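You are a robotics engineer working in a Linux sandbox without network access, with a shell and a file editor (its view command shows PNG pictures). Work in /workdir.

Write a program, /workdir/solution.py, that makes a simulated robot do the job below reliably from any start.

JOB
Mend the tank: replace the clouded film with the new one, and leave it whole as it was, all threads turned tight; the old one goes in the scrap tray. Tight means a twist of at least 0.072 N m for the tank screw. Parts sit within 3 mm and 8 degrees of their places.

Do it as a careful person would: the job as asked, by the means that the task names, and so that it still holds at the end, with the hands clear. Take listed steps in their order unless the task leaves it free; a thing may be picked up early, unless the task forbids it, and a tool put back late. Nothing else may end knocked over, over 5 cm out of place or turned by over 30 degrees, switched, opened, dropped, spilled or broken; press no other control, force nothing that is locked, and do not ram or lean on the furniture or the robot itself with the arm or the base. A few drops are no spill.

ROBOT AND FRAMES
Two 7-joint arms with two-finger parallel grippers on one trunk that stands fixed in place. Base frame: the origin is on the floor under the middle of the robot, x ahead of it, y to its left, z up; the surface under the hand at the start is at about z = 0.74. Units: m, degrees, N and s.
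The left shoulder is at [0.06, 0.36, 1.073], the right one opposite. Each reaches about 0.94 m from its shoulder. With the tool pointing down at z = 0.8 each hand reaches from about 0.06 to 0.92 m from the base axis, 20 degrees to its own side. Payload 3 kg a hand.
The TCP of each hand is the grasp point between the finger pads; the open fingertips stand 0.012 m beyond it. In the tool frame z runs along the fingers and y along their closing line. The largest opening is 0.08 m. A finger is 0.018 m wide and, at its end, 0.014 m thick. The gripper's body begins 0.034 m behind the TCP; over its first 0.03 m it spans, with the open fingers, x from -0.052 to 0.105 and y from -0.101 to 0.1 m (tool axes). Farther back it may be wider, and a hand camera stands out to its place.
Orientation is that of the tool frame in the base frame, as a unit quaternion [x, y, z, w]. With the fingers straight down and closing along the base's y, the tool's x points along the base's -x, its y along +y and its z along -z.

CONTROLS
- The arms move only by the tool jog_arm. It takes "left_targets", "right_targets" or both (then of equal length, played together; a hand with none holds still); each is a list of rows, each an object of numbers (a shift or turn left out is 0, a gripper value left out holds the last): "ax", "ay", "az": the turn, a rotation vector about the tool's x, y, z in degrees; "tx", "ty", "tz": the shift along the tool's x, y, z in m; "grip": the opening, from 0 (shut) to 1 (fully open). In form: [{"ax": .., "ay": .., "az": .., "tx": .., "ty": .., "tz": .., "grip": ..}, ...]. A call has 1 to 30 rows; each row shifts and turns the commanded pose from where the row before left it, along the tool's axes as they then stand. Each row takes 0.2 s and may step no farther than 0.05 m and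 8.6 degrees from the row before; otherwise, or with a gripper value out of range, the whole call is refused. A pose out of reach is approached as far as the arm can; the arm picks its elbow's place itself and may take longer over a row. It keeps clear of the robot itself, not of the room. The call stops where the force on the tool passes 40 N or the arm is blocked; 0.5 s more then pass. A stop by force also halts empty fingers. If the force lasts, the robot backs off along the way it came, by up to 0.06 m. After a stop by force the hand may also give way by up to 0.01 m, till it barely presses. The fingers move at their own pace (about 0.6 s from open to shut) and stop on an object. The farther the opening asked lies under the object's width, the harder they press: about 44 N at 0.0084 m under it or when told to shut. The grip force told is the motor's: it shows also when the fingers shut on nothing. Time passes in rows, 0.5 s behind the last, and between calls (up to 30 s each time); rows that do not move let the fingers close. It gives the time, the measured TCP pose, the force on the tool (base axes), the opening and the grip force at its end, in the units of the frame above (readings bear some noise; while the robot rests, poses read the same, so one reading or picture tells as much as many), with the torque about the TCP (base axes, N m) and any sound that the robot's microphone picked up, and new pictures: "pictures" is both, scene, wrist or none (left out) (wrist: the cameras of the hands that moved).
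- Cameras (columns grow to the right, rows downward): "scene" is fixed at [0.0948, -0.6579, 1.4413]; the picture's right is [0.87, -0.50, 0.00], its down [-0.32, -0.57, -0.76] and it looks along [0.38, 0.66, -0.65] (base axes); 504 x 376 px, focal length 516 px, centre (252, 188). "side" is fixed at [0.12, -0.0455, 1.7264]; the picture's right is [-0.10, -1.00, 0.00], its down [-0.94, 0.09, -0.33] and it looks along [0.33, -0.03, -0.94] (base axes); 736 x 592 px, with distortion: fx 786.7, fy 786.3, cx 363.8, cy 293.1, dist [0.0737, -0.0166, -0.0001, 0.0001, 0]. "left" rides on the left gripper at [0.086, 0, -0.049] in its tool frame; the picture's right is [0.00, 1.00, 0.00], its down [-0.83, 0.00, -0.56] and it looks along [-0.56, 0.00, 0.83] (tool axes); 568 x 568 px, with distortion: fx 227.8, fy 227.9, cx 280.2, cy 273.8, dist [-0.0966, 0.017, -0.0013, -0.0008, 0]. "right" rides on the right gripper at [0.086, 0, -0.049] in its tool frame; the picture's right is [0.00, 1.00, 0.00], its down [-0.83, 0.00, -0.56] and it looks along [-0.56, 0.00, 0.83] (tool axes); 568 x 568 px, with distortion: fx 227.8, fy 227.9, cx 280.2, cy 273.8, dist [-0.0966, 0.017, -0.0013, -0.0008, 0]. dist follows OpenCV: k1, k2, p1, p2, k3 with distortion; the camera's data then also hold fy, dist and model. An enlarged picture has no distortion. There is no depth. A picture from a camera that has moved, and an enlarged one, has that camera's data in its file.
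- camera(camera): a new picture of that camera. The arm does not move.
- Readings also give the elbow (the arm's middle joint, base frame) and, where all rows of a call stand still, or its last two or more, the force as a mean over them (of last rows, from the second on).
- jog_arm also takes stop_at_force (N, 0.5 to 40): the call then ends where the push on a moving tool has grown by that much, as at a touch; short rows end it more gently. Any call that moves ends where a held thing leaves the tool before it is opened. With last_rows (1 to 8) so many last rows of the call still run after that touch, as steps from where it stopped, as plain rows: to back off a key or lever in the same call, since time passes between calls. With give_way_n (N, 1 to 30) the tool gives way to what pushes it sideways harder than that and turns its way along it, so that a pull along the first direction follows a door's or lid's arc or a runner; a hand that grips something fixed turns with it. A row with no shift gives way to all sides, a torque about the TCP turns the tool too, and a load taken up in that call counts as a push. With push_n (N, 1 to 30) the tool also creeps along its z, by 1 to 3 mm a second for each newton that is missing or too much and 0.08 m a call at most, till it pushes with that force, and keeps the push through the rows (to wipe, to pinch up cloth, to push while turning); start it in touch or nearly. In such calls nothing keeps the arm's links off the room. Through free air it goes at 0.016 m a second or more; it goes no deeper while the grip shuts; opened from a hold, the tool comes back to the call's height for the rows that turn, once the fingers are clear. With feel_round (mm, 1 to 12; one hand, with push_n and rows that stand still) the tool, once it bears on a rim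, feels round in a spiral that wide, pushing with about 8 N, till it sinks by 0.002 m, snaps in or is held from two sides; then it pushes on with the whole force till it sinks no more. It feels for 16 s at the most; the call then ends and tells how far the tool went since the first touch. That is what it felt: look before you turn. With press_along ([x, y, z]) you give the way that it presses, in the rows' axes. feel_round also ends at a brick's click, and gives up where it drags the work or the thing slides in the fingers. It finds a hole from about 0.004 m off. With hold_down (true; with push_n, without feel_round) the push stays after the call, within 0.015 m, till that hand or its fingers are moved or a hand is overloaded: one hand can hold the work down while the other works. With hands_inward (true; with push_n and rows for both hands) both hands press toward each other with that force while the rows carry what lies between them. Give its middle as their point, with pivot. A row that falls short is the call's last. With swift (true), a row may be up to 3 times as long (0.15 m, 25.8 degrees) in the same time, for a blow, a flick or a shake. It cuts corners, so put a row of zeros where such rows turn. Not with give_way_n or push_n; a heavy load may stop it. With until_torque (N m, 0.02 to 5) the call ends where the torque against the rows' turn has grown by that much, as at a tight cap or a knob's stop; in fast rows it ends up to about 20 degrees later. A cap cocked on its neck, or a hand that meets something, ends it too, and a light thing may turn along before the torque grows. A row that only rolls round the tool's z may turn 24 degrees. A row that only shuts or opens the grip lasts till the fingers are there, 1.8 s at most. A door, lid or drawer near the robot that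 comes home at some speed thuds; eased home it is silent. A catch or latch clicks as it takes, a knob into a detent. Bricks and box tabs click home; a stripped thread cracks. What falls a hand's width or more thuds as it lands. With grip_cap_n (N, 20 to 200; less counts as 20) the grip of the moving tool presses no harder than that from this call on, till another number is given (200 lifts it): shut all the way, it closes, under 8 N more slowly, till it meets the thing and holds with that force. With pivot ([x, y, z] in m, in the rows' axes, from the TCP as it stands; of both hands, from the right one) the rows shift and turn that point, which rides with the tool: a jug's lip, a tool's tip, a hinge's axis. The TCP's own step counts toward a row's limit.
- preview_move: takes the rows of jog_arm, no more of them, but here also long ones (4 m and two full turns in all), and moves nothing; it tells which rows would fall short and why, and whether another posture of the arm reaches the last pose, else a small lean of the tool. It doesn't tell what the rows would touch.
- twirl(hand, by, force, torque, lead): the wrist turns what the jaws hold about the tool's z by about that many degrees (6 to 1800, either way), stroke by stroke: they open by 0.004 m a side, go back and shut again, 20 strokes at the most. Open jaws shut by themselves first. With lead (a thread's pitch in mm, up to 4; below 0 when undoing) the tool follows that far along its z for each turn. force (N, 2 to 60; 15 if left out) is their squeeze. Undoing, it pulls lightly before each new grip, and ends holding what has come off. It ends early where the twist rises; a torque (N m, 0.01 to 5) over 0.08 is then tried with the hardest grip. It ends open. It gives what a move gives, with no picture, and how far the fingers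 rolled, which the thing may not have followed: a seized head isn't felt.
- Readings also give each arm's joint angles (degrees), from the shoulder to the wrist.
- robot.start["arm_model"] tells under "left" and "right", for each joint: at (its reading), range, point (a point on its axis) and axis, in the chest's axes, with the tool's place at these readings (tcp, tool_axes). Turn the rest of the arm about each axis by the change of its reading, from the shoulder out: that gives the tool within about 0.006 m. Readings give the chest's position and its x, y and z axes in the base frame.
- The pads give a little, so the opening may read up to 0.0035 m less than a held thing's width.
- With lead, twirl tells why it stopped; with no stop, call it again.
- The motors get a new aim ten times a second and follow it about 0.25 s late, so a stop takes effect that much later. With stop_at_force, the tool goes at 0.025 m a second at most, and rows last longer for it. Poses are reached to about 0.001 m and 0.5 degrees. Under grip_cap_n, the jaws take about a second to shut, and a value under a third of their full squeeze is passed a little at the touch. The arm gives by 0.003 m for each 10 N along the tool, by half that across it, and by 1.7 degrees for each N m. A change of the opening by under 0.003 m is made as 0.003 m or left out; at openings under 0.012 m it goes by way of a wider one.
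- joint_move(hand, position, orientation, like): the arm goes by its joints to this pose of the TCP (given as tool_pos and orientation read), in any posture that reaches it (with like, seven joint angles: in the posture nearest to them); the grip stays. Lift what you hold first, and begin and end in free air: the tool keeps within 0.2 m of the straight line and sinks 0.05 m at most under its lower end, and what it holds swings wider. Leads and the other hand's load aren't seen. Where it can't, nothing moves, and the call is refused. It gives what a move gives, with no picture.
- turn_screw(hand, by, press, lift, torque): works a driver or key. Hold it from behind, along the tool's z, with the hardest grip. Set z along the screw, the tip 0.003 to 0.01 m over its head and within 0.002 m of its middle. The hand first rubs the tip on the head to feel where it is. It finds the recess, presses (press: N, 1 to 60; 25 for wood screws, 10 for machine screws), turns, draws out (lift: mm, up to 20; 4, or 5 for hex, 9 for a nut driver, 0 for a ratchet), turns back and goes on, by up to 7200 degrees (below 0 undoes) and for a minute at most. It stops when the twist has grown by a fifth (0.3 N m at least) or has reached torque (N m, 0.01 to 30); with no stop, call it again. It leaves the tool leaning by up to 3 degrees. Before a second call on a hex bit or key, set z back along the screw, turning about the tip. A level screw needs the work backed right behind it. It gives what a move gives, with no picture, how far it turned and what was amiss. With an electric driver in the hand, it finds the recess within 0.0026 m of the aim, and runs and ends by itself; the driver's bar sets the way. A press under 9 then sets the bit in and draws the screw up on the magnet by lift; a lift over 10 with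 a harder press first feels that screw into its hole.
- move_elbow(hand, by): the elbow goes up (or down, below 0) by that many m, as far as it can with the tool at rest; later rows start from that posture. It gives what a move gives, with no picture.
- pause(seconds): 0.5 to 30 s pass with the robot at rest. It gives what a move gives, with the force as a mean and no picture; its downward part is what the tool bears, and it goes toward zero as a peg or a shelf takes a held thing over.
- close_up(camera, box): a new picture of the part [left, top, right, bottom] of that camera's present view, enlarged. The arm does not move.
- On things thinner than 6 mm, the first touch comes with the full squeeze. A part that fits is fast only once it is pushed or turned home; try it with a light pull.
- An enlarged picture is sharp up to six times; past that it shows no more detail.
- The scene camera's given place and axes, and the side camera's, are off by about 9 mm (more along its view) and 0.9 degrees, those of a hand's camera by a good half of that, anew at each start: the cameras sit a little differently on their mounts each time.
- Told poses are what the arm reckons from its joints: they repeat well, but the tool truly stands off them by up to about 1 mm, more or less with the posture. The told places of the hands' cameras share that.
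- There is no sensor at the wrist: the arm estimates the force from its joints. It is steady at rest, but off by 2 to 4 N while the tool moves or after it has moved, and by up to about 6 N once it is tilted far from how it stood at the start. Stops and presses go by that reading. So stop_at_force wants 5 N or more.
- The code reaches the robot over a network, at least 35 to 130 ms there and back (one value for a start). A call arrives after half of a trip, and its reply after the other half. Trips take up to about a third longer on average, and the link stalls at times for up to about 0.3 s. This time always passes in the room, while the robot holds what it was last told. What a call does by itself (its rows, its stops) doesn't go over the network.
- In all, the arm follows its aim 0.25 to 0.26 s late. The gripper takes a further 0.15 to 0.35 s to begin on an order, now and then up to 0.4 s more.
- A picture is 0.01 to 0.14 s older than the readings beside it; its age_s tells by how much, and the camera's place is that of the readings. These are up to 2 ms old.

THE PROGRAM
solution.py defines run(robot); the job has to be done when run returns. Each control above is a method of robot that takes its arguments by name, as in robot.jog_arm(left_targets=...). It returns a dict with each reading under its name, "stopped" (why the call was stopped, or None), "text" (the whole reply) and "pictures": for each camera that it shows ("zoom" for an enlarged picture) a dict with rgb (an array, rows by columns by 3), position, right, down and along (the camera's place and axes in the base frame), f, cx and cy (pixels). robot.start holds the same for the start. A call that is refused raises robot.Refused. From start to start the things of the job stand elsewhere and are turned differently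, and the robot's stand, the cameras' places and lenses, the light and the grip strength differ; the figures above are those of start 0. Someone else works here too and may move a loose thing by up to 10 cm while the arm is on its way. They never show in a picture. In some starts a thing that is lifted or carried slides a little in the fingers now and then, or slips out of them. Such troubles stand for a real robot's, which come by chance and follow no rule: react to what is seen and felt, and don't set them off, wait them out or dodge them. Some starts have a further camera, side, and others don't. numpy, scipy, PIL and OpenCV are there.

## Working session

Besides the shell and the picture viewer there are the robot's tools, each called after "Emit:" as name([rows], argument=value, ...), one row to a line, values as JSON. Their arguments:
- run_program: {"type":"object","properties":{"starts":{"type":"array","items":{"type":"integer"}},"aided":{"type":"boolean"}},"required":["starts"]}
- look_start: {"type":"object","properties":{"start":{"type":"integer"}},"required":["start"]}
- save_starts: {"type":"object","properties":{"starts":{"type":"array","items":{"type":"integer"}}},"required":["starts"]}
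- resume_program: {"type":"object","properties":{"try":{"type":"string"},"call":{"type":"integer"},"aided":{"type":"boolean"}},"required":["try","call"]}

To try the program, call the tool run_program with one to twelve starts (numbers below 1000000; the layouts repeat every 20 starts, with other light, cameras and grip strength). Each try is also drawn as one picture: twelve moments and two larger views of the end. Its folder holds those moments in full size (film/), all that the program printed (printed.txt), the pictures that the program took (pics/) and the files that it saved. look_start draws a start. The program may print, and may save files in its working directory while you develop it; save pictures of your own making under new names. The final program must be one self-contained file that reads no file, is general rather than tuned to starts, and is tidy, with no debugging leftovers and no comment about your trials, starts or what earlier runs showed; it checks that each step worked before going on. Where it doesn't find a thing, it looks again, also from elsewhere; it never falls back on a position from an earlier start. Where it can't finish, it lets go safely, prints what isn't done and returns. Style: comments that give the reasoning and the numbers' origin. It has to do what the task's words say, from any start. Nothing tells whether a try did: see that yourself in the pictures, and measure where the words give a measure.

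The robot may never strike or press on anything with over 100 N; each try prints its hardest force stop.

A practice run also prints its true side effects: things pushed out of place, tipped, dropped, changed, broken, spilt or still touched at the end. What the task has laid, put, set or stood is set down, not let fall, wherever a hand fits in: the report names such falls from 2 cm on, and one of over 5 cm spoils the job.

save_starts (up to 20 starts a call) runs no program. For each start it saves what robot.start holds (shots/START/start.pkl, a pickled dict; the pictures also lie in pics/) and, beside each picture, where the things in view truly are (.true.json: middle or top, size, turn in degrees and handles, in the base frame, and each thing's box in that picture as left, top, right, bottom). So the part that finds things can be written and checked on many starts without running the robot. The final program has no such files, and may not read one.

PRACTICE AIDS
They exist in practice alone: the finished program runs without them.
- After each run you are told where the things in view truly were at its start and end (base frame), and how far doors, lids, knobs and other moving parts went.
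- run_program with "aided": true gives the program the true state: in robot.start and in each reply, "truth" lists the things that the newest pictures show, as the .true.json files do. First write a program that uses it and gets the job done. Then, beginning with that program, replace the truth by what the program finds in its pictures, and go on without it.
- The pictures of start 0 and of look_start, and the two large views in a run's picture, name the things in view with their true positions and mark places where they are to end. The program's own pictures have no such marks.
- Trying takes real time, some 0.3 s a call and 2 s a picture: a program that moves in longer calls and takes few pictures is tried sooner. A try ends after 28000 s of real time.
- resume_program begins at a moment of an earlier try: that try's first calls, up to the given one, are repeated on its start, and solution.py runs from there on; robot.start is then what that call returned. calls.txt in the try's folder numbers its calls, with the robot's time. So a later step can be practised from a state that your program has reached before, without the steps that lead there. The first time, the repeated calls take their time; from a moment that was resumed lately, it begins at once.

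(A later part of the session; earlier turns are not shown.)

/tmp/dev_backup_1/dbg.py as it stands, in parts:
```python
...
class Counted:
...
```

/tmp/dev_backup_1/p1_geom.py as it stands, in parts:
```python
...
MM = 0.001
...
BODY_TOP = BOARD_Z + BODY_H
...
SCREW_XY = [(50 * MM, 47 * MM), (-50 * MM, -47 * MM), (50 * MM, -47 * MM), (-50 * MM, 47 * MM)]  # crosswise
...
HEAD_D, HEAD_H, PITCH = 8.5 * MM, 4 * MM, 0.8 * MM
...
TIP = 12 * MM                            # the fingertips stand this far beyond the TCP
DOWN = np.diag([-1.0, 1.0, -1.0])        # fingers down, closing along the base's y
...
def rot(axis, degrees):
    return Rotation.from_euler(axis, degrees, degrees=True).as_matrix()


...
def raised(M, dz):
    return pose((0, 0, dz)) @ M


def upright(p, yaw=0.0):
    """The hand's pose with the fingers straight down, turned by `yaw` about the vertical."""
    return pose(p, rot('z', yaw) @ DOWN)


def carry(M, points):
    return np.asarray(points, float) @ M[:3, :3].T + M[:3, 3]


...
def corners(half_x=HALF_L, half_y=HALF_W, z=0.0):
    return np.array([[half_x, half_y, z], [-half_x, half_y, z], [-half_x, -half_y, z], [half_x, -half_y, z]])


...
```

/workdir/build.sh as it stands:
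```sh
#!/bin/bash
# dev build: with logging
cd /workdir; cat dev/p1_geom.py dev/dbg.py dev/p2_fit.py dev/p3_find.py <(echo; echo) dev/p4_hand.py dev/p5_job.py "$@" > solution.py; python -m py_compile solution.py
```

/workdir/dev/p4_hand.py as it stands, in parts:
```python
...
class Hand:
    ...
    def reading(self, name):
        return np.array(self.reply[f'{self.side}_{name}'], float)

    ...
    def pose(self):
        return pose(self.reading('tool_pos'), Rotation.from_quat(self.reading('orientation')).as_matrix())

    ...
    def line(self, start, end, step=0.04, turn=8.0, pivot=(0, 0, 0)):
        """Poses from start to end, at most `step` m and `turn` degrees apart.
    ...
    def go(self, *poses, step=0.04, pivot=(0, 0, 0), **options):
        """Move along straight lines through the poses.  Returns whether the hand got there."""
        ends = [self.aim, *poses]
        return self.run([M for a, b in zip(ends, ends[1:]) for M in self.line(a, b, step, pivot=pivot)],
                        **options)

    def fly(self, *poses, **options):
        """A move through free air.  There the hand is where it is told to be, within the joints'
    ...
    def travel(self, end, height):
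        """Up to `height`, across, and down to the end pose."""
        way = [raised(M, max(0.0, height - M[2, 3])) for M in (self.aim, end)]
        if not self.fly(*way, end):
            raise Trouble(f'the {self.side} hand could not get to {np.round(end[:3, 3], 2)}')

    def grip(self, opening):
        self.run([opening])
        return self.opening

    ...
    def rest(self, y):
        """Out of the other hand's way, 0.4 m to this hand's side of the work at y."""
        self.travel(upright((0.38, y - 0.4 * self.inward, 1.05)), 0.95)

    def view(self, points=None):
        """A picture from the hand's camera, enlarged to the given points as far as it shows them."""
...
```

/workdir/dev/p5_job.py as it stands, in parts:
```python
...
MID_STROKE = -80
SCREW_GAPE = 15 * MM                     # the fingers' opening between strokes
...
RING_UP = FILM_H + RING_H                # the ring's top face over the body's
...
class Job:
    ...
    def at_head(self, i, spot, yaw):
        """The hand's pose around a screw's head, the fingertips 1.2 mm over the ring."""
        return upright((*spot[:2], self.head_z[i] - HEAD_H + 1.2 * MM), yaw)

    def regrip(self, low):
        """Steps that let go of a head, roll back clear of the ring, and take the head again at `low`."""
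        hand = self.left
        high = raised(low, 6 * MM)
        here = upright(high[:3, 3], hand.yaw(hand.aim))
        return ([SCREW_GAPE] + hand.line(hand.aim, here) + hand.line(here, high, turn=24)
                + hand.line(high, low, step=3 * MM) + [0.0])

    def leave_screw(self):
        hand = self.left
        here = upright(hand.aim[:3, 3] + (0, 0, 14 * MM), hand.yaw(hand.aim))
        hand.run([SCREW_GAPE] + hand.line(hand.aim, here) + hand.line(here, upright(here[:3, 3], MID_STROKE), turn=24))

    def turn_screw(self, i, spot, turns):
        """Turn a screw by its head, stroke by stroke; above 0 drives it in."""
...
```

View /workdir/v/a.png

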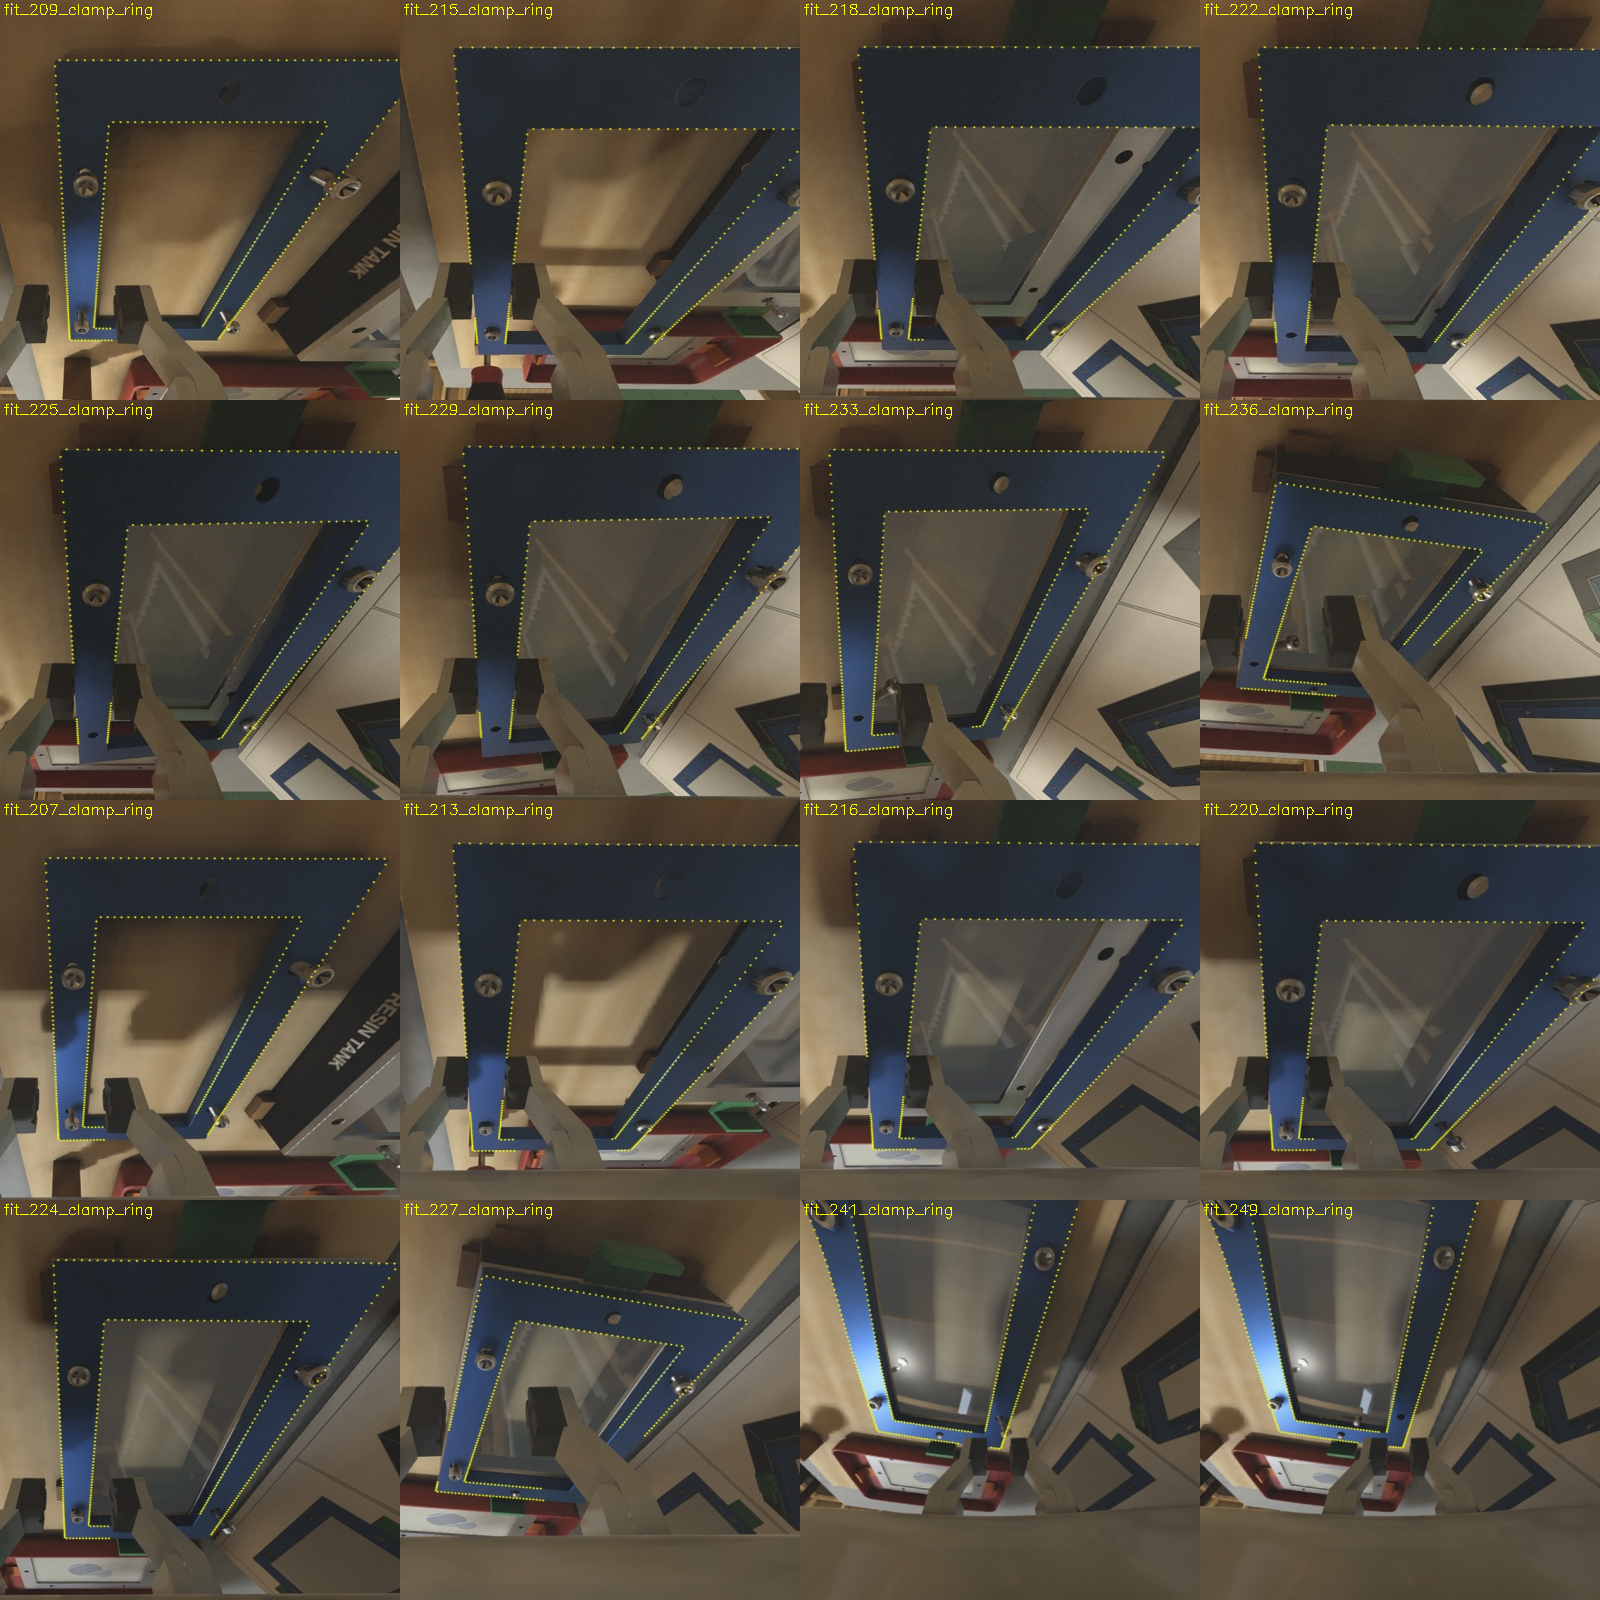

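```bash
cd /workdir; F='s/\(tanksc[^)]*\),?//g; s/\(bluecl[^)]*\),?//g; s/\{stopped.{0,200}/STOP/; s/ M \[[^]]*\]//; s/ err \[[^]]*\]//'; ./L 016_start23 222 256 200 | sed -E "$F" | grep -vE "GRIPS|fit tank"; echo; ./L 016_start31 149 160 200 | sed -E "$F"; echo;  ./L 016_start25 174 183 200 | sed -E "$F"
```

```text
[222 494] l 15 at [392.8 109.1 801.2] yaw -88 F [1.7 0. 0.] open 11.5/0 J7 -34.5 
[224 495] fit new_film share 0.95 pose [495.99 112.8 760.99] head -177.55 tilt 0.23 moved [-0.05 0.56 0.01 0.13 0.04 0.03]
[225 496] l 1 at [391.3 107.6 790.3] yaw -88 F [0.5 -1.1 -1.4] open 11.5/0 J7 -32.3 
[226 498] l 4 {stop_at_force: 8} at [391.9 107.9 775.9] yaw -87 F [0.7 -1.5 -1.3] open 11.5/0 J7 -29.6 
[227 499] l 1 at [392.3 108. 776.4] yaw -87 F [0.3 -0.3 -0.9] open 3.5/27 J7 -29.6 
[228 501] l 9 at [392.8 108.6 799.2] yaw -87 F [-0.9 -0.5 0.] open 0.0/21 J7 -33.6 STOP
[228 501] PRINT the new film slipped or was held back; looking again
[229 502] l 1 at [392.7 108.7 799.] yaw -87 F [-0.7 -0.7 0.3] open 12.0/0 J7 -33.6 
[230 503] l 1 at [392.7 109.5 839.3] yaw -87 F [1.2 -0.1 -0.1] open 12.0/0 J7 -42.3 
[232 504] truth [(film,[0.495,0.114,0.766],-177.0,0)]
[232 504] fit new_film share 0.99 pose [494.52 113.06 761.31] head -177.85 tilt 0.17 moved [1.41 0.23 0.33 0.06 -0.06 -0.27]
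[232 504] SITS [184.54 35.64 -20.82 -0.09 0.16 -87.24]
[233 505] l 1 at [392.6 109.1 839.4] yaw -87 F [0.9 0.8 -0.6] open 12.0/0 J7 -42.2 
[234 509] l 14 at [529.2 30.9 822.4] yaw -181 F [1.1 0.5 -1.4] open 12.0/0 J7 -123.2 
[237 511] l 1 at [529.1 31.5 822.2] yaw -180 F [1.2 0.4 -1.9] open 12.0/0 J7 -123.0 
[238 515] l 15 at [390. 109. 801.9] yaw -88 F [-0.4 0.1 -0.5] open 12.0/0 J7 -34.4 
[240 516] fit new_film share 0.96 pose [495.01 112.82 760.91] head -177.79 tilt 0.29 moved [-0.49 0.26 -0.4 0.13 0.09 0.06]
[241 517] l 1 at [391.4 109.4 789.6] yaw -88 F [-0.4 0. -0.1] open 12.0/0 J7 -32.2 
[242 518] l 4 {stop_at_force: 8} at [391.5 109.2 775.5] yaw -88 F [1.6 -0.3 -0.5] open 12.0/0 J7 -29.5 
[243 520] l 1 at [391.5 109.2 775.5] yaw -88 F [1.4 -0.6 1.] open 3.5/27 J7 -29.4 
[244 522] l 9 at [391.2 109.5 810.7] yaw -88 F [1.5 -0.8 -1.9] open 3.4/27 J7 -36.3 
[246 523] truth [(film,[0.495,0.113,0.792],-178.0,2)]
[246 523] fit new_film share 0.97 pose [494.17 111.99 786.9] head -178.15 tilt 2.29 moved [0.91 1.62 -8.36 0.09 -2.05 -0.42]
[246 523] HELD new film [1.01 1.81 -8.16 0.08 -2.05 -0.58]
[247 526] l 15 at [493.3 61.5 814.6] yaw -163 F [-0.3 0. 0.5] open 0.0/21 J7 -105.2 STOP
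[247 526] PRINT the new film slipped or was held back; looking again
[248 528] l 1 at [493.6 61.8 814.2] yaw -163 F [0.4 -0.2 0.1] open 12.0/0 J7 -105.1 
[249 529] l 1 at [493.7 61.2 854.3] yaw -163 F [-0.3 -1.2 0.2] open 12.0/0 J7 -109.3 
[251 530] truth [(film,[0.575,0.041,0.779],130.0,9),(resint,[0.529,-0.076,0.769],-90.0,0)]
[251 530] fit new_film share 0.28 pose [490.12 112.06 753.66] head 179.39 tilt 5.15 moved [4.42 0.82 -7.66 0.27 5.18 -2.78]
[252 536] l 25 at [494.5 113. 969.9] yaw -0 F [1.7 -1.1 1.4] open 12.0/0 J7 29.2 
[256 538] fit new_film share 0.99 pose [573.16 38.89 774.14] head 129.68 tilt 8.82 moved [13.46 2.17 14.14 5.81 6.64 -2.46]
[256 538] SITS [111.5 -44.06 -8.03 3.07 8.46 39.87]

[150 406] fit clouded_film share 0.99 pose [527.73 76.16 778.91] head 90.03 tilt 0.31 moved [0.36 0.94 0.67 0.19 0.25 0.11]
[151 407] r 1 at [527.7 -23.5 807.8] yaw -90 F [0.2 0. 0.2] open 40.0/0 J7 113.9 
[152 408] r 4 {stop_at_force: 8} at [527.8 -23.8 793.7] yaw -90 F [1.3 1.5 -0.7] open 40.0/0 J7 109.1 
[153 410] r 1 at [528. -23.9 793.9] yaw -90 F [2.9 -0.1 0.] open 25.4/36 J7 108.8 
[154 411] r 5 at [527.8 -23.8 811.] yaw -90 F [-0.4 -0.7 -1.] open 0.0/28 J7 109.7 STOP
[154 411] PRINT the clouded film slipped or was held back; looking again
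[155 413] r 1 at [527.8 -23.8 811.] yaw -90 F [-0.3 -0.7 -0.9] open 40.0/0 J7 109.7 
[156 413] r 1 at [527.9 -23.6 851.5] yaw -90 F [0.7 -0.4 0.3] open 40.0/0 J7 112.1 
[158 414] truth []
[158 414] fit clouded_film share 0.99 pose [527.54 75.24 778.86] head 89.70 tilt 0.20 moved [-0.56 1.12 0.61 -0.01 0.2 -0.22]
[159 418] r 16 at [499. -155.1 969.9] yaw 0 F [0.7 0.6 -0.6] open 40.0/0 J7 26.4 

[175 437] fit scrap_tray share 1.00 pose [498.91 -202.68 771.43] head 0.15 tilt 0.20 moved [-0.09 0.32 0.43 -0.04 -0.19 0.15]
[176 438] r 1 at [499.2 -202.5 969.6] yaw -0 F [0.9 2. 1.] open 40.3/0 J7 20.0 
[177 441] r 14 at [522.3 -73.7 820.9] yaw -92 F [0.8 0.9 1.3] open 40.3/0 J7 115.7 
[179 442] fit clouded_film share 0.79 pose [528.17 31.77 779.62] head 90.30 tilt 2.68 moved [5.48 -1.58 0.28 2.17 -3.24 2.25]
[180 444] r 1 at [529. -69.8 804.7] yaw -90 F [-0.4 1.3 0.9] open 40.3/0 J7 104.9 
[181 445] r 4 {stop_at_force: 8} at [528.1 -69. 790.] yaw -90 F [0.1 1.5 1.7] open 40.3/0 J7 104.3 
[182 447] r 1 at [528.2 -68.9 790.] yaw -90 F [0.2 1.5 1.8] open 0.0/26 J7 104.3 
[182 447] PRINT the fingers missed the clouded film; looking again
[183 448] r 1 at [528.2 -68.9 790.1] yaw -90 F [0.3 1.4 1.9] open 39.9/0 J7 104.3 
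```

```bash
cd /workdir; cat > dev/x5.py <<'E'
def things(reply):
    tr = reply['truth']; return tr['things'] if isinstance(tr, dict) else tr
def run(robot):
    robot = Counted(robot); job = Job(robot); L, R = job.left, job.right
    P = builtins.print
    c = np.array([t for t in things(robot.start) if t['name'] in ('resin tank body', 'blue clamp ring')][0]['centre']); c[2] = BODY_TOP
    job.tank = pose(c, rot('z', 90)); R.rest(c[1])
    spots = [carry(raised(job.tank, RING_UP), (*xy, 0)) for xy in SCREW_XY]
    for i in range(4): job.head_z[i] = 0.802
    def yaw_of(i):
        r = robot.camera(camera='left')
        S = [t for t in things(r) if t['name'] == 'tank screw' and np.linalg.norm(np.array(t['centre'])[:2] - spots[i][:2]) < 0.02]
        if S: spots[i][:2] = S[0]['centre'][:2]
        return S[0]['yaw'] if S else None
    def over(i):
        L.travel(upright(spots[i] + (0, 0, TIP + 25 * MM), MID_STROKE), 0.85); L.grip(SCREW_GAPE)
    def stroke(i, deg, turn=20, **o):
        a, b = job.at_head(i, spots[i], -30), job.at_head(i, spots[i], -30 - deg)
        L.run(job.regrip(a), **o); f = L.reading('grasp_force'); L.run(L.line(a, b, turn=turn), **o); job.leave_screw(); L.go(raised(L.aim, 0.01)); return f
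    over(0); P('delivered', yaw_of(0))
    for cap in (20, 26, 32, 38, 200):
        f = stroke(0, 100, grip_cap_n=cap); P('cap', cap, 'force', f, 'yaw', yaw_of(0))
    over(1); yaw_of(1)
    for turn in (4, 20, 20, 24):
        f = stroke(1, 100, turn); P('turn', turn, 'force', f, 'yaw', yaw_of(1))
    # torque at rest, held against released
    a, b = job.at_head(1, spots[1], -60), job.at_head(1, spots[1], -90)
    d = []
    for k in range(10):
        L.run(job.regrip(a) + L.line(a, b, turn=10)); m1 = L.reading('moment')[2]; L.grip(SCREW_GAPE); d.append(m1 - L.reading('moment')[2])
    P('held - released', np.round(d, 2), np.mean(d)); job.leave_screw()
    over(3); yaw_of(3); stroke(3, -120); P('backed off', yaw_of(3))
    D = [t for t in things(robot.start) if t['name'] == 'stubby screwdriver']
    D = np.array(D[0]['centre']) if D else c + (-0.195, -0.167, 0.022)
    for yaw in (-180, -90, 0):
        L.travel(upright(D + (0, 0, 0.09), yaw), 0.9); L.view(D + corners(0.03, 0.03, 0.05).tolist() + 0 * D if False else np.r_[D + corners(0.03, 0.03, 0.05), D + corners(0.03, 0.03, -0.05)])
    axis = np.array([0.011, -0.121, 0.993]); lean = Rotation.from_rotvec(np.cross([0, 0, 1], axis)).as_matrix()
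    G = pose(D + axis * 0.026, lean @ rot('z', -90) @ DOWN)
    L.grip(0.055); L.travel(G @ pose((0, 0, -0.045)), 0.9); L.go(G, step=0.005, stop_at_force=8); P('driver', L.grip(0), L.reading('grasp_force'))
    L.go(G @ pose((0, 0, -0.05)), step=0.008); L.fly(upright(L.aim[:3, 3] + (0, 0, 0.01), -90))
    L.view(carry(L.pose, np.r_[corners(0.015, 0.015, 0.02), corners(0.015, 0.015, 0.085)]))
    r = robot.camera(camera='left'); P([t for t in things(r) if t['name'] == 'stubby screwdriver'], L.pose[:3, 3])
    for torque in (0.05, 0.072, 0.1, 0.13):
        L.travel(upright(spots[3] + (0, 0, HEAD_H + 0.0735 + 0.006), -90), 0.88)
        L.reply = robot.turn_screw(hand='left', by=360, press=10, lift=4, torque=torque); L.aim = L.pose
        P(torque, {k: v for k, v in L.reply.items() if k not in ('truth', 'text', 'pictures') and not k.startswith(('left_', 'right_', 'chest'))}, 'hand yaw', L.yaw(L.pose), L.pose[:3, 3])
        L.fly(raised(L.aim, 0.012)); L.fly(upright(L.aim[:3, 3], -90)); P('yaw', yaw_of(3))
    L.travel(G @ pose((0, 0, -0.05)), 0.88); L.go(G, step=0.005, stop_at_force=8); L.grip(0.055); L.go(G @ pose((0, 0, -0.05)))
E
./build.sh dev/x5.py
```

```text
(no output)
```

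Emit:
run_program(starts=[20,30,28], aided=true)

```text
start 20: the program ran to its end; ended at 445 s after 125 calls; force stops 0; side effects: none; picture: runs/017_start20/film.png
truly, at the start (base frame, m): film middle [0.438, 0.14, 0.765], turned 82.0 degrees; blue clamp ring middle [0.53, -0.075, 0.782], turned -90.0 degrees; tank screw middle [0.483, -0.025, 0.78], turned -90.0 degrees; tank screw middle [0.483, -0.125, 0.78], turned -90.0 degrees; tank screw middle [0.577, -0.025, 0.78], turned -90.0 degrees; tank screw middle [0.577, -0.125, 0.78], turned -90.0 degrees; clouded film middle [0.53, -0.075, 0.783], turned -90.0 degrees; scrap tray top [0.5, -0.305, 0.753], turned 90.0 degrees; scrap tray middle [0.5, -0.305, 0.76], turned -90.0 degrees; stubby screwdriver middle [0.335, -0.242, 0.797], turned 95.0 degrees; resin tank leaflet middle [0.747, -0.097, 0.873], turned -92.0 degrees; resin tank body middle [0.53, -0.075, 0.769], turned -90.0 degrees; resin tank parts board middle [0.46, -0.075, 0.759], turned -90.0 degrees; teal work t-shirt middle [0.799, 0.315, 0.781], its own corners (two of the hem, then the upper outer ends) [[0.843, 0.451, 0.742], [0.817, 0.315, 0.741], [0.722, 0.401, 0.743], [0.878, 0.385, 0.741]], the middle of its top edge [0.79, 0.176, 0.749], 13% lying open; folded teal t-shirt middle [0.477, 0.441, 0.769], turned -89.0 degrees; folded teal t-shirt middle [0.494, 0.446, 0.749], turned -91.0 degrees
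truly, at the end (base frame, m): film middle [0.439, 0.14, 0.765], turned 82.0 degrees; blue clamp ring middle [0.53, -0.075, 0.782], turned -90.0 degrees; tank screw middle [0.483, -0.025, 0.78], turned -106.0 degrees; tank screw middle [0.482, -0.125, 0.781], turned 30.0 degrees; tank screw middle [0.577, -0.025, 0.78], turned -90.0 degrees; tank screw middle [0.576, -0.125, 0.78], turned -109.0 degrees; clouded film middle [0.53, -0.075, 0.783], turned -90.0 degrees; scrap tray top [0.5, -0.305, 0.753], turned 90.0 degrees; stubby screwdriver middle [0.337, -0.192, 0.769], turned -91.0 degrees; scrap tray middle [0.5, -0.305, 0.76], turned -90.0 degrees; resin tank parts board middle [0.46, -0.075, 0.759], turned -90.0 degrees; resin tank body middle [0.53, -0.075, 0.769], turned -90.0 degrees; resin tank leaflet middle [0.747, -0.097, 0.873], turned -92.0 degrees
delivered -90.0
cap 20 force 32.3 yaw -99.0
cap 26 force 35.1 yaw -101.0
cap 32 force 33.3 yaw -101.0
cap 38 force 37.1 yaw -103.0
cap 200 force 44.6 yaw -106.0
turn 4 force 44.7 yaw -105.0
turn 20 force 45.0 yaw -106.0
turn 20 force 44.6 yaw -107.0
turn 24 force 44.9 yaw -107.0
held - released [-0.09  0.08  0.08  0.12  0.1   0.07  0.09  0.2   0.11  0.04] 0.08000000000000003
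backed off 29.0
driver 0.0357 44.8
[{'name': 'stubby screwdriver', 'centre': [0.336, -0.25, 0.858], 'size': [0.095, 0.036, 0.033], 'yaw': -91.0, 'tilt': 90, 'foot_top_z': [0.81, 0.905], 'handles': [[0.336, -0.25, 0.883]]}] [ 0.34 -0.25  0.88]
0.05 {'stopped': 'the bit has found no recess', 'time_s': 230.1, 'turned': 0.0} hand yaw -86.8033092207225 [ 0.48 -0.13  0.86]
yaw 29.0
0.072 {'stopped': 'the bit has found no recess', 'time_s': 296.1, 'turned': 0.0} hand yaw 38.54528074027269 [ 0.49 -0.13  0.86]
yaw 30.0
0.1 {'stopped': 'the bit has found no recess', 'time_s': 364.8, 'turned': 0.0} hand yaw 60.72774841772741 [ 0.48 -0.13  0.86]
yaw 30.0
0.13 {'stopped': 'the bit has found no recess', 'time_s': 434.2, 'turned': 0.0} hand yaw 40.7359601540752 [ 0.48 -0.13  0.86]
yaw 30.0

start 30: the program crashed; ended at 378 s after 115 calls; force stops 0; side effects: revat driver is still touched; picture: runs/017_start30/film.png
truly, at the start (base frame, m): film middle [0.513, 0.386, 0.766], turned -170.0 degrees; blue clamp ring middle [0.53, 0.125, 0.782], turned -90.0 degrees; tank screw middle [0.483, 0.175, 0.78], turned -90.0 degrees; tank screw middle [0.483, 0.075, 0.78], turned -90.0 degrees; tank screw middle [0.577, 0.175, 0.78], turned -90.0 degrees; tank screw middle [0.577, 0.075, 0.78], turned -90.0 degrees; clouded film middle [0.53, 0.125, 0.783], turned -90.0 degrees; scrap tray top [0.5, -0.105, 0.753], turned 90.0 degrees; resin tank leaflet middle [0.754, 0.112, 0.873], turned -89.0 degrees; scrap tray middle [0.5, -0.105, 0.76], turned -90.0 degrees; resin tank body middle [0.53, 0.125, 0.769], turned -90.0 degrees; stubby screwdriver middle [0.335, -0.042, 0.797], turned 95.0 degrees; resin tank parts board middle [0.46, 0.125, 0.759], turned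 -90.0 degrees; folded teal t-shirt middle [0.477, 0.641, 0.769], turned -89.0 degrees; folded teal t-shirt middle [0.494, 0.646, 0.749], turned -91.0 degrees; teal work t-shirt middle [0.799, 0.515, 0.781], its own corners (two of the hem, then the upper outer ends) [[0.843, 0.651, 0.742], [0.817, 0.515, 0.741], [0.722, 0.601, 0.743], [0.878, 0.585, 0.741]], the middle of its top edge [0.79, 0.376, 0.749], 13% lying open
truly, at the end (base frame, m): film middle [0.513, 0.386, 0.766], turned -170.0 degrees; blue clamp ring middle [0.53, 0.125, 0.782], turned -90.0 degrees; tank screw middle [0.483, 0.176, 0.78], turned -91.0 degrees; tank screw middle [0.483, 0.076, 0.781], turned 21.0 degrees; tank screw middle [0.577, 0.175, 0.78], turned -90.0 degrees; tank screw middle [0.577, 0.075, 0.78], turned -92.0 degrees; clouded film middle [0.53, 0.125, 0.783], turned -90.0 degrees; scrap tray top [0.5, -0.105, 0.753], turned 90.0 degrees; stubby screwdriver middle [0.473, 0.068, 0.857], turned -5.0 degrees; resin tank body middle [0.53, 0.125, 0.769], turned -90.0 degrees; resin tank parts board middle [0.46, 0.125, 0.759], turned -90.0 degrees; scrap tray middle [0.5, -0.105, 0.76], turned -90.0 degrees; resin tank leaflet middle [0.754, 0.112, 0.873], turned -89.0 degrees
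delivered -90.0
cap 20 force 19.7 yaw -90.0
cap 26 force 19.8 yaw -90.0
cap 32 force 19.9 yaw -90.0
cap 38 force 20.3 yaw -91.0
cap 200 force 19.9 yaw -91.0
turn 4 force 20.3 yaw -91.0
turn 20 force 19.7 yaw -91.0
turn 20 force 19.8 yaw -91.0
turn 24 force 20.1 yaw -91.0
held - released [ 0.    0.06  0.07 -0.03  0.03 -0.01 -0.03  0.01  0.02  0.  ] 0.012
backed off 24.0
driver 0.0357 19.5
[{'name': 'stubby screwdriver', 'centre': [0.336, -0.05, 0.857], 'size': [0.095, 0.036, 0.033], 'yaw': 96.0, 'tilt': 89, 'foot_top_z': [0.809, 0.905], 'handles': [[0.336, -0.051, 0.883]]}] [ 0.34 -0.05  0.88]
0.05 {'stopped': 'the bit has found no recess', 'time_s': 233.2, 'turned': 0.0} hand yaw -123.09988164916135 [0.48 0.07 0.86]
yaw 18.0
0.072 {'stopped': 'the bit has found no recess', 'time_s': 299.9, 'turned': 0.0} hand yaw -123.51240528000801 [0.48 0.07 0.86]
yaw 21.0
0.1 {'stopped': None, 'time_s': 374.0, 'turned': 30.0} hand yaw 108.12763350654478 [0.47 0.07 0.86]
yaw 21.0
Traceback (most recent call last):
  File "solution.py", line 1107, in run
    L.travel(upright(spots[3] + (0, 0, HEAD_H + 0.0735 + 0.006), -90), 0.88)
    ~~~~~~~~^^^^^^^^^^^^^^^^^^^^^^^^^^^^^^^^^^^^^^^^^^^^^^^^^^^^^^^^^^^^^^^^
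  File "solution.py", line 637, in travel
    raise Trouble(f'the {self.side} hand could not get to {np.round(end[:3, 3], 2)}')
<run_path>.Trouble: the left hand could not get to [0.48 0.08 0.87]

start 28: the program ran to its end; ended at 457 s after 124 calls; force stops 0; side effects: none; picture: runs/017_start28/film.png
truly, at the start (base frame, m): film middle [0.551, 0.309, 0.764], turned -1.0 degrees; blue clamp ring middle [0.63, 0.025, 0.782], turned -90.0 degrees; tank screw middle [0.583, 0.075, 0.78], turned -90.0 degrees; tank screw middle [0.583, -0.025, 0.78], turned -90.0 degrees; tank screw middle [0.677, 0.075, 0.78], turned -90.0 degrees; tank screw middle [0.677, -0.025, 0.78], turned -90.0 degrees; clouded film middle [0.63, 0.025, 0.783], turned -90.0 degrees; scrap tray top [0.6, -0.205, 0.753], turned 90.0 degrees; scrap tray middle [0.6, -0.205, 0.76], turned -90.0 degrees; stubby screwdriver middle [0.435, -0.142, 0.797], turned 95.0 degrees; resin tank body middle [0.63, 0.025, 0.769], turned -90.0 degrees; resin tank parts board middle [0.56, 0.025, 0.759], turned -90.0 degrees; resin tank leaflet middle [0.862, 0.038, 0.873], turned -89.0 degrees; folded teal t-shirt middle [0.577, 0.541, 0.769], turned -89.0 degrees; folded teal t-shirt middle [0.594, 0.546, 0.749], turned -91.0 degrees
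truly, at the end (base frame, m): film middle [0.551, 0.31, 0.764], turned -1.0 degrees; blue clamp ring middle [0.63, 0.026, 0.782], turned -90.0 degrees; tank screw middle [0.583, 0.076, 0.78], turned -97.0 degrees; tank screw middle [0.583, -0.024, 0.781], turned 6.0 degrees; tank screw middle [0.677, 0.076, 0.78], turned -90.0 degrees; tank screw middle [0.677, -0.024, 0.78], turned -97.0 degrees; clouded film middle [0.63, 0.026, 0.783], turned -90.0 degrees; scrap tray top [0.6, -0.205, 0.753], turned 90.0 degrees; stubby screwdriver middle [0.436, -0.143, 0.797], turned 97.0 degrees; scrap tray middle [0.6, -0.205, 0.76], turned -90.0 degrees; resin tank parts board middle [0.56, 0.025, 0.759], turned -90.0 degrees; resin tank body middle [0.63, 0.026, 0.769], turned -90.0 degrees
delivered -90.0
cap 20 force 25.8 yaw -91.0
cap 26 force 28.2 yaw -93.0
cap 32 force 34.0 yaw -96.0
cap 38 force 34.4 yaw -97.0
cap 200 force 34.2 yaw -97.0
turn 4 force 34.1 yaw -94.0
turn 20 force 34.1 yaw -95.0
turn 20 force 34.3 yaw -96.0
turn 24 force 34.2 yaw -96.0
held - released [ 0.12  0.06  0.06 -0.04 -0.06 -0.17  0.   -0.02 -0.02  0.08] 0.000999999999999998
backed off 26.0
driver 0.0357 34.0
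[{'name': 'stubby screwdriver', 'centre': [0.436, -0.15, 0.857], 'size': [0.095, 0.036, 0.033], 'yaw': 125.0, 'tilt': 89, 'foot_top_z': [0.809, 0.905], 'handles': [[0.436, -0.151, 0.883]]}] [ 0.44 -0.15  0.88]
0.05 {'stopped': 'the bit has found no recess', 'time_s': 237.5, 'turned': 0.0} hand yaw 45.957536037765294 [ 0.58 -0.03  0.86]
yaw 12.0
0.072 {'stopped': 'the bit has found no recess', 'time_s': 306.8, 'turned': 0.0} hand yaw 59.669964799781326 [ 0.58 -0.03  0.86]
yaw 12.0
0.1 {'stopped': 'the bit has found no recess', 'time_s': 377.5, 'turned': 0.0} hand yaw 70.1564939925949 [ 0.58 -0.03  0.86]
yaw 11.0
0.13 {'stopped': 'the bit has found no recess', 'time_s': 447.4, 'turned': 0.0} hand yaw -103.83994963062685 [ 0.59 -0.03  0.86]
yaw 6.0
```

```bash
cd /workdir && ls && ls dev runs && wc -l dev/*.py && cat build.sh && cat L
```

```text
L
__pycache__
build.sh
dev
mont.py
pics
runs
shots
solution.py
start0
tools_sum.py
v
dev:
base.py
dbg.py
e1.py
e2.py
e3.py
e4.py
e5.py
e6.py
e7.py
e8.py
mkstate.py
mounts.pkl
off.py
p1_geom.py
p2_fit.py
p3_find.py
p4_hand.py
p5_job.py
state.py
t1.py
t2.py
t3.py
t4.py
t5.py
t6.py
t7.py
t8.py
x1.py
x2.py
x3.py
x4.py
x5.py

runs:
002_start0
003_start0
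004_start0
005_start0
006_start0
007_start0
008_start0
008_start1
008_start2
008_start3
008_start8
008_start9
009_start0
010_start0
011_start0
011_start4
011_start7
011_start9
012_start0
013_start0
014_start0
015_start12
015_start2
015_start9
016_start20
016_start21
016_start22
016_start23
016_start24
016_start25
016_start26
016_start27
016_start28
016_start29
016_start30
016_start31
017_start20
017_start28
017_start30
  116 dev/base.py
   48 dev/dbg.py
   37 dev/e1.py
   25 dev/e2.py
   17 dev/e3.py
   14 dev/e4.py
   16 dev/e5.py
   21 dev/e6.py
   27 dev/e7.py
   14 dev/e8.py
   24 dev/mkstate.py
   36 dev/off.py
  109 dev/p1_geom.py
  275 dev/p2_fit.py
   99 dev/p3_find.py
  153 dev/p4_hand.py
  377 dev/p5_job.py
   87 dev/state.py
   14 dev/t1.py
   40 dev/t2.py
   21 dev/t3.py
   10 dev/t4.py
   32 dev/t5.py
   25 dev/t6.py
   17 dev/t7.py
    5 dev/t8.py
   43 dev/x1.py
   57 dev/x2.py
    8 dev/x3.py
   13 dev/x4.py
   48 dev/x5.py
 1828 total
#!/bin/bash
# dev build: with logging
cd /workdir; cat dev/p1_geom.py dev/dbg.py dev/p2_fit.py dev/p3_find.py <(echo; echo) dev/p4_hand.py dev/p5_job.py "$@" > solution.py; python -m py_compile solution.py
#!/bin/bash
# L run from to [width]: log lines of calls from..to
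awk -v a=$2 -v b=$3 '{n=substr($1,2)+0; if(n>=a && n<=b) print}' runs/$1/log.txt | sed -E "s/ +/ /g; s/\[ /[/g; s/ \]/]/g; s/'//g" | cut -c1-${4:-260}
```

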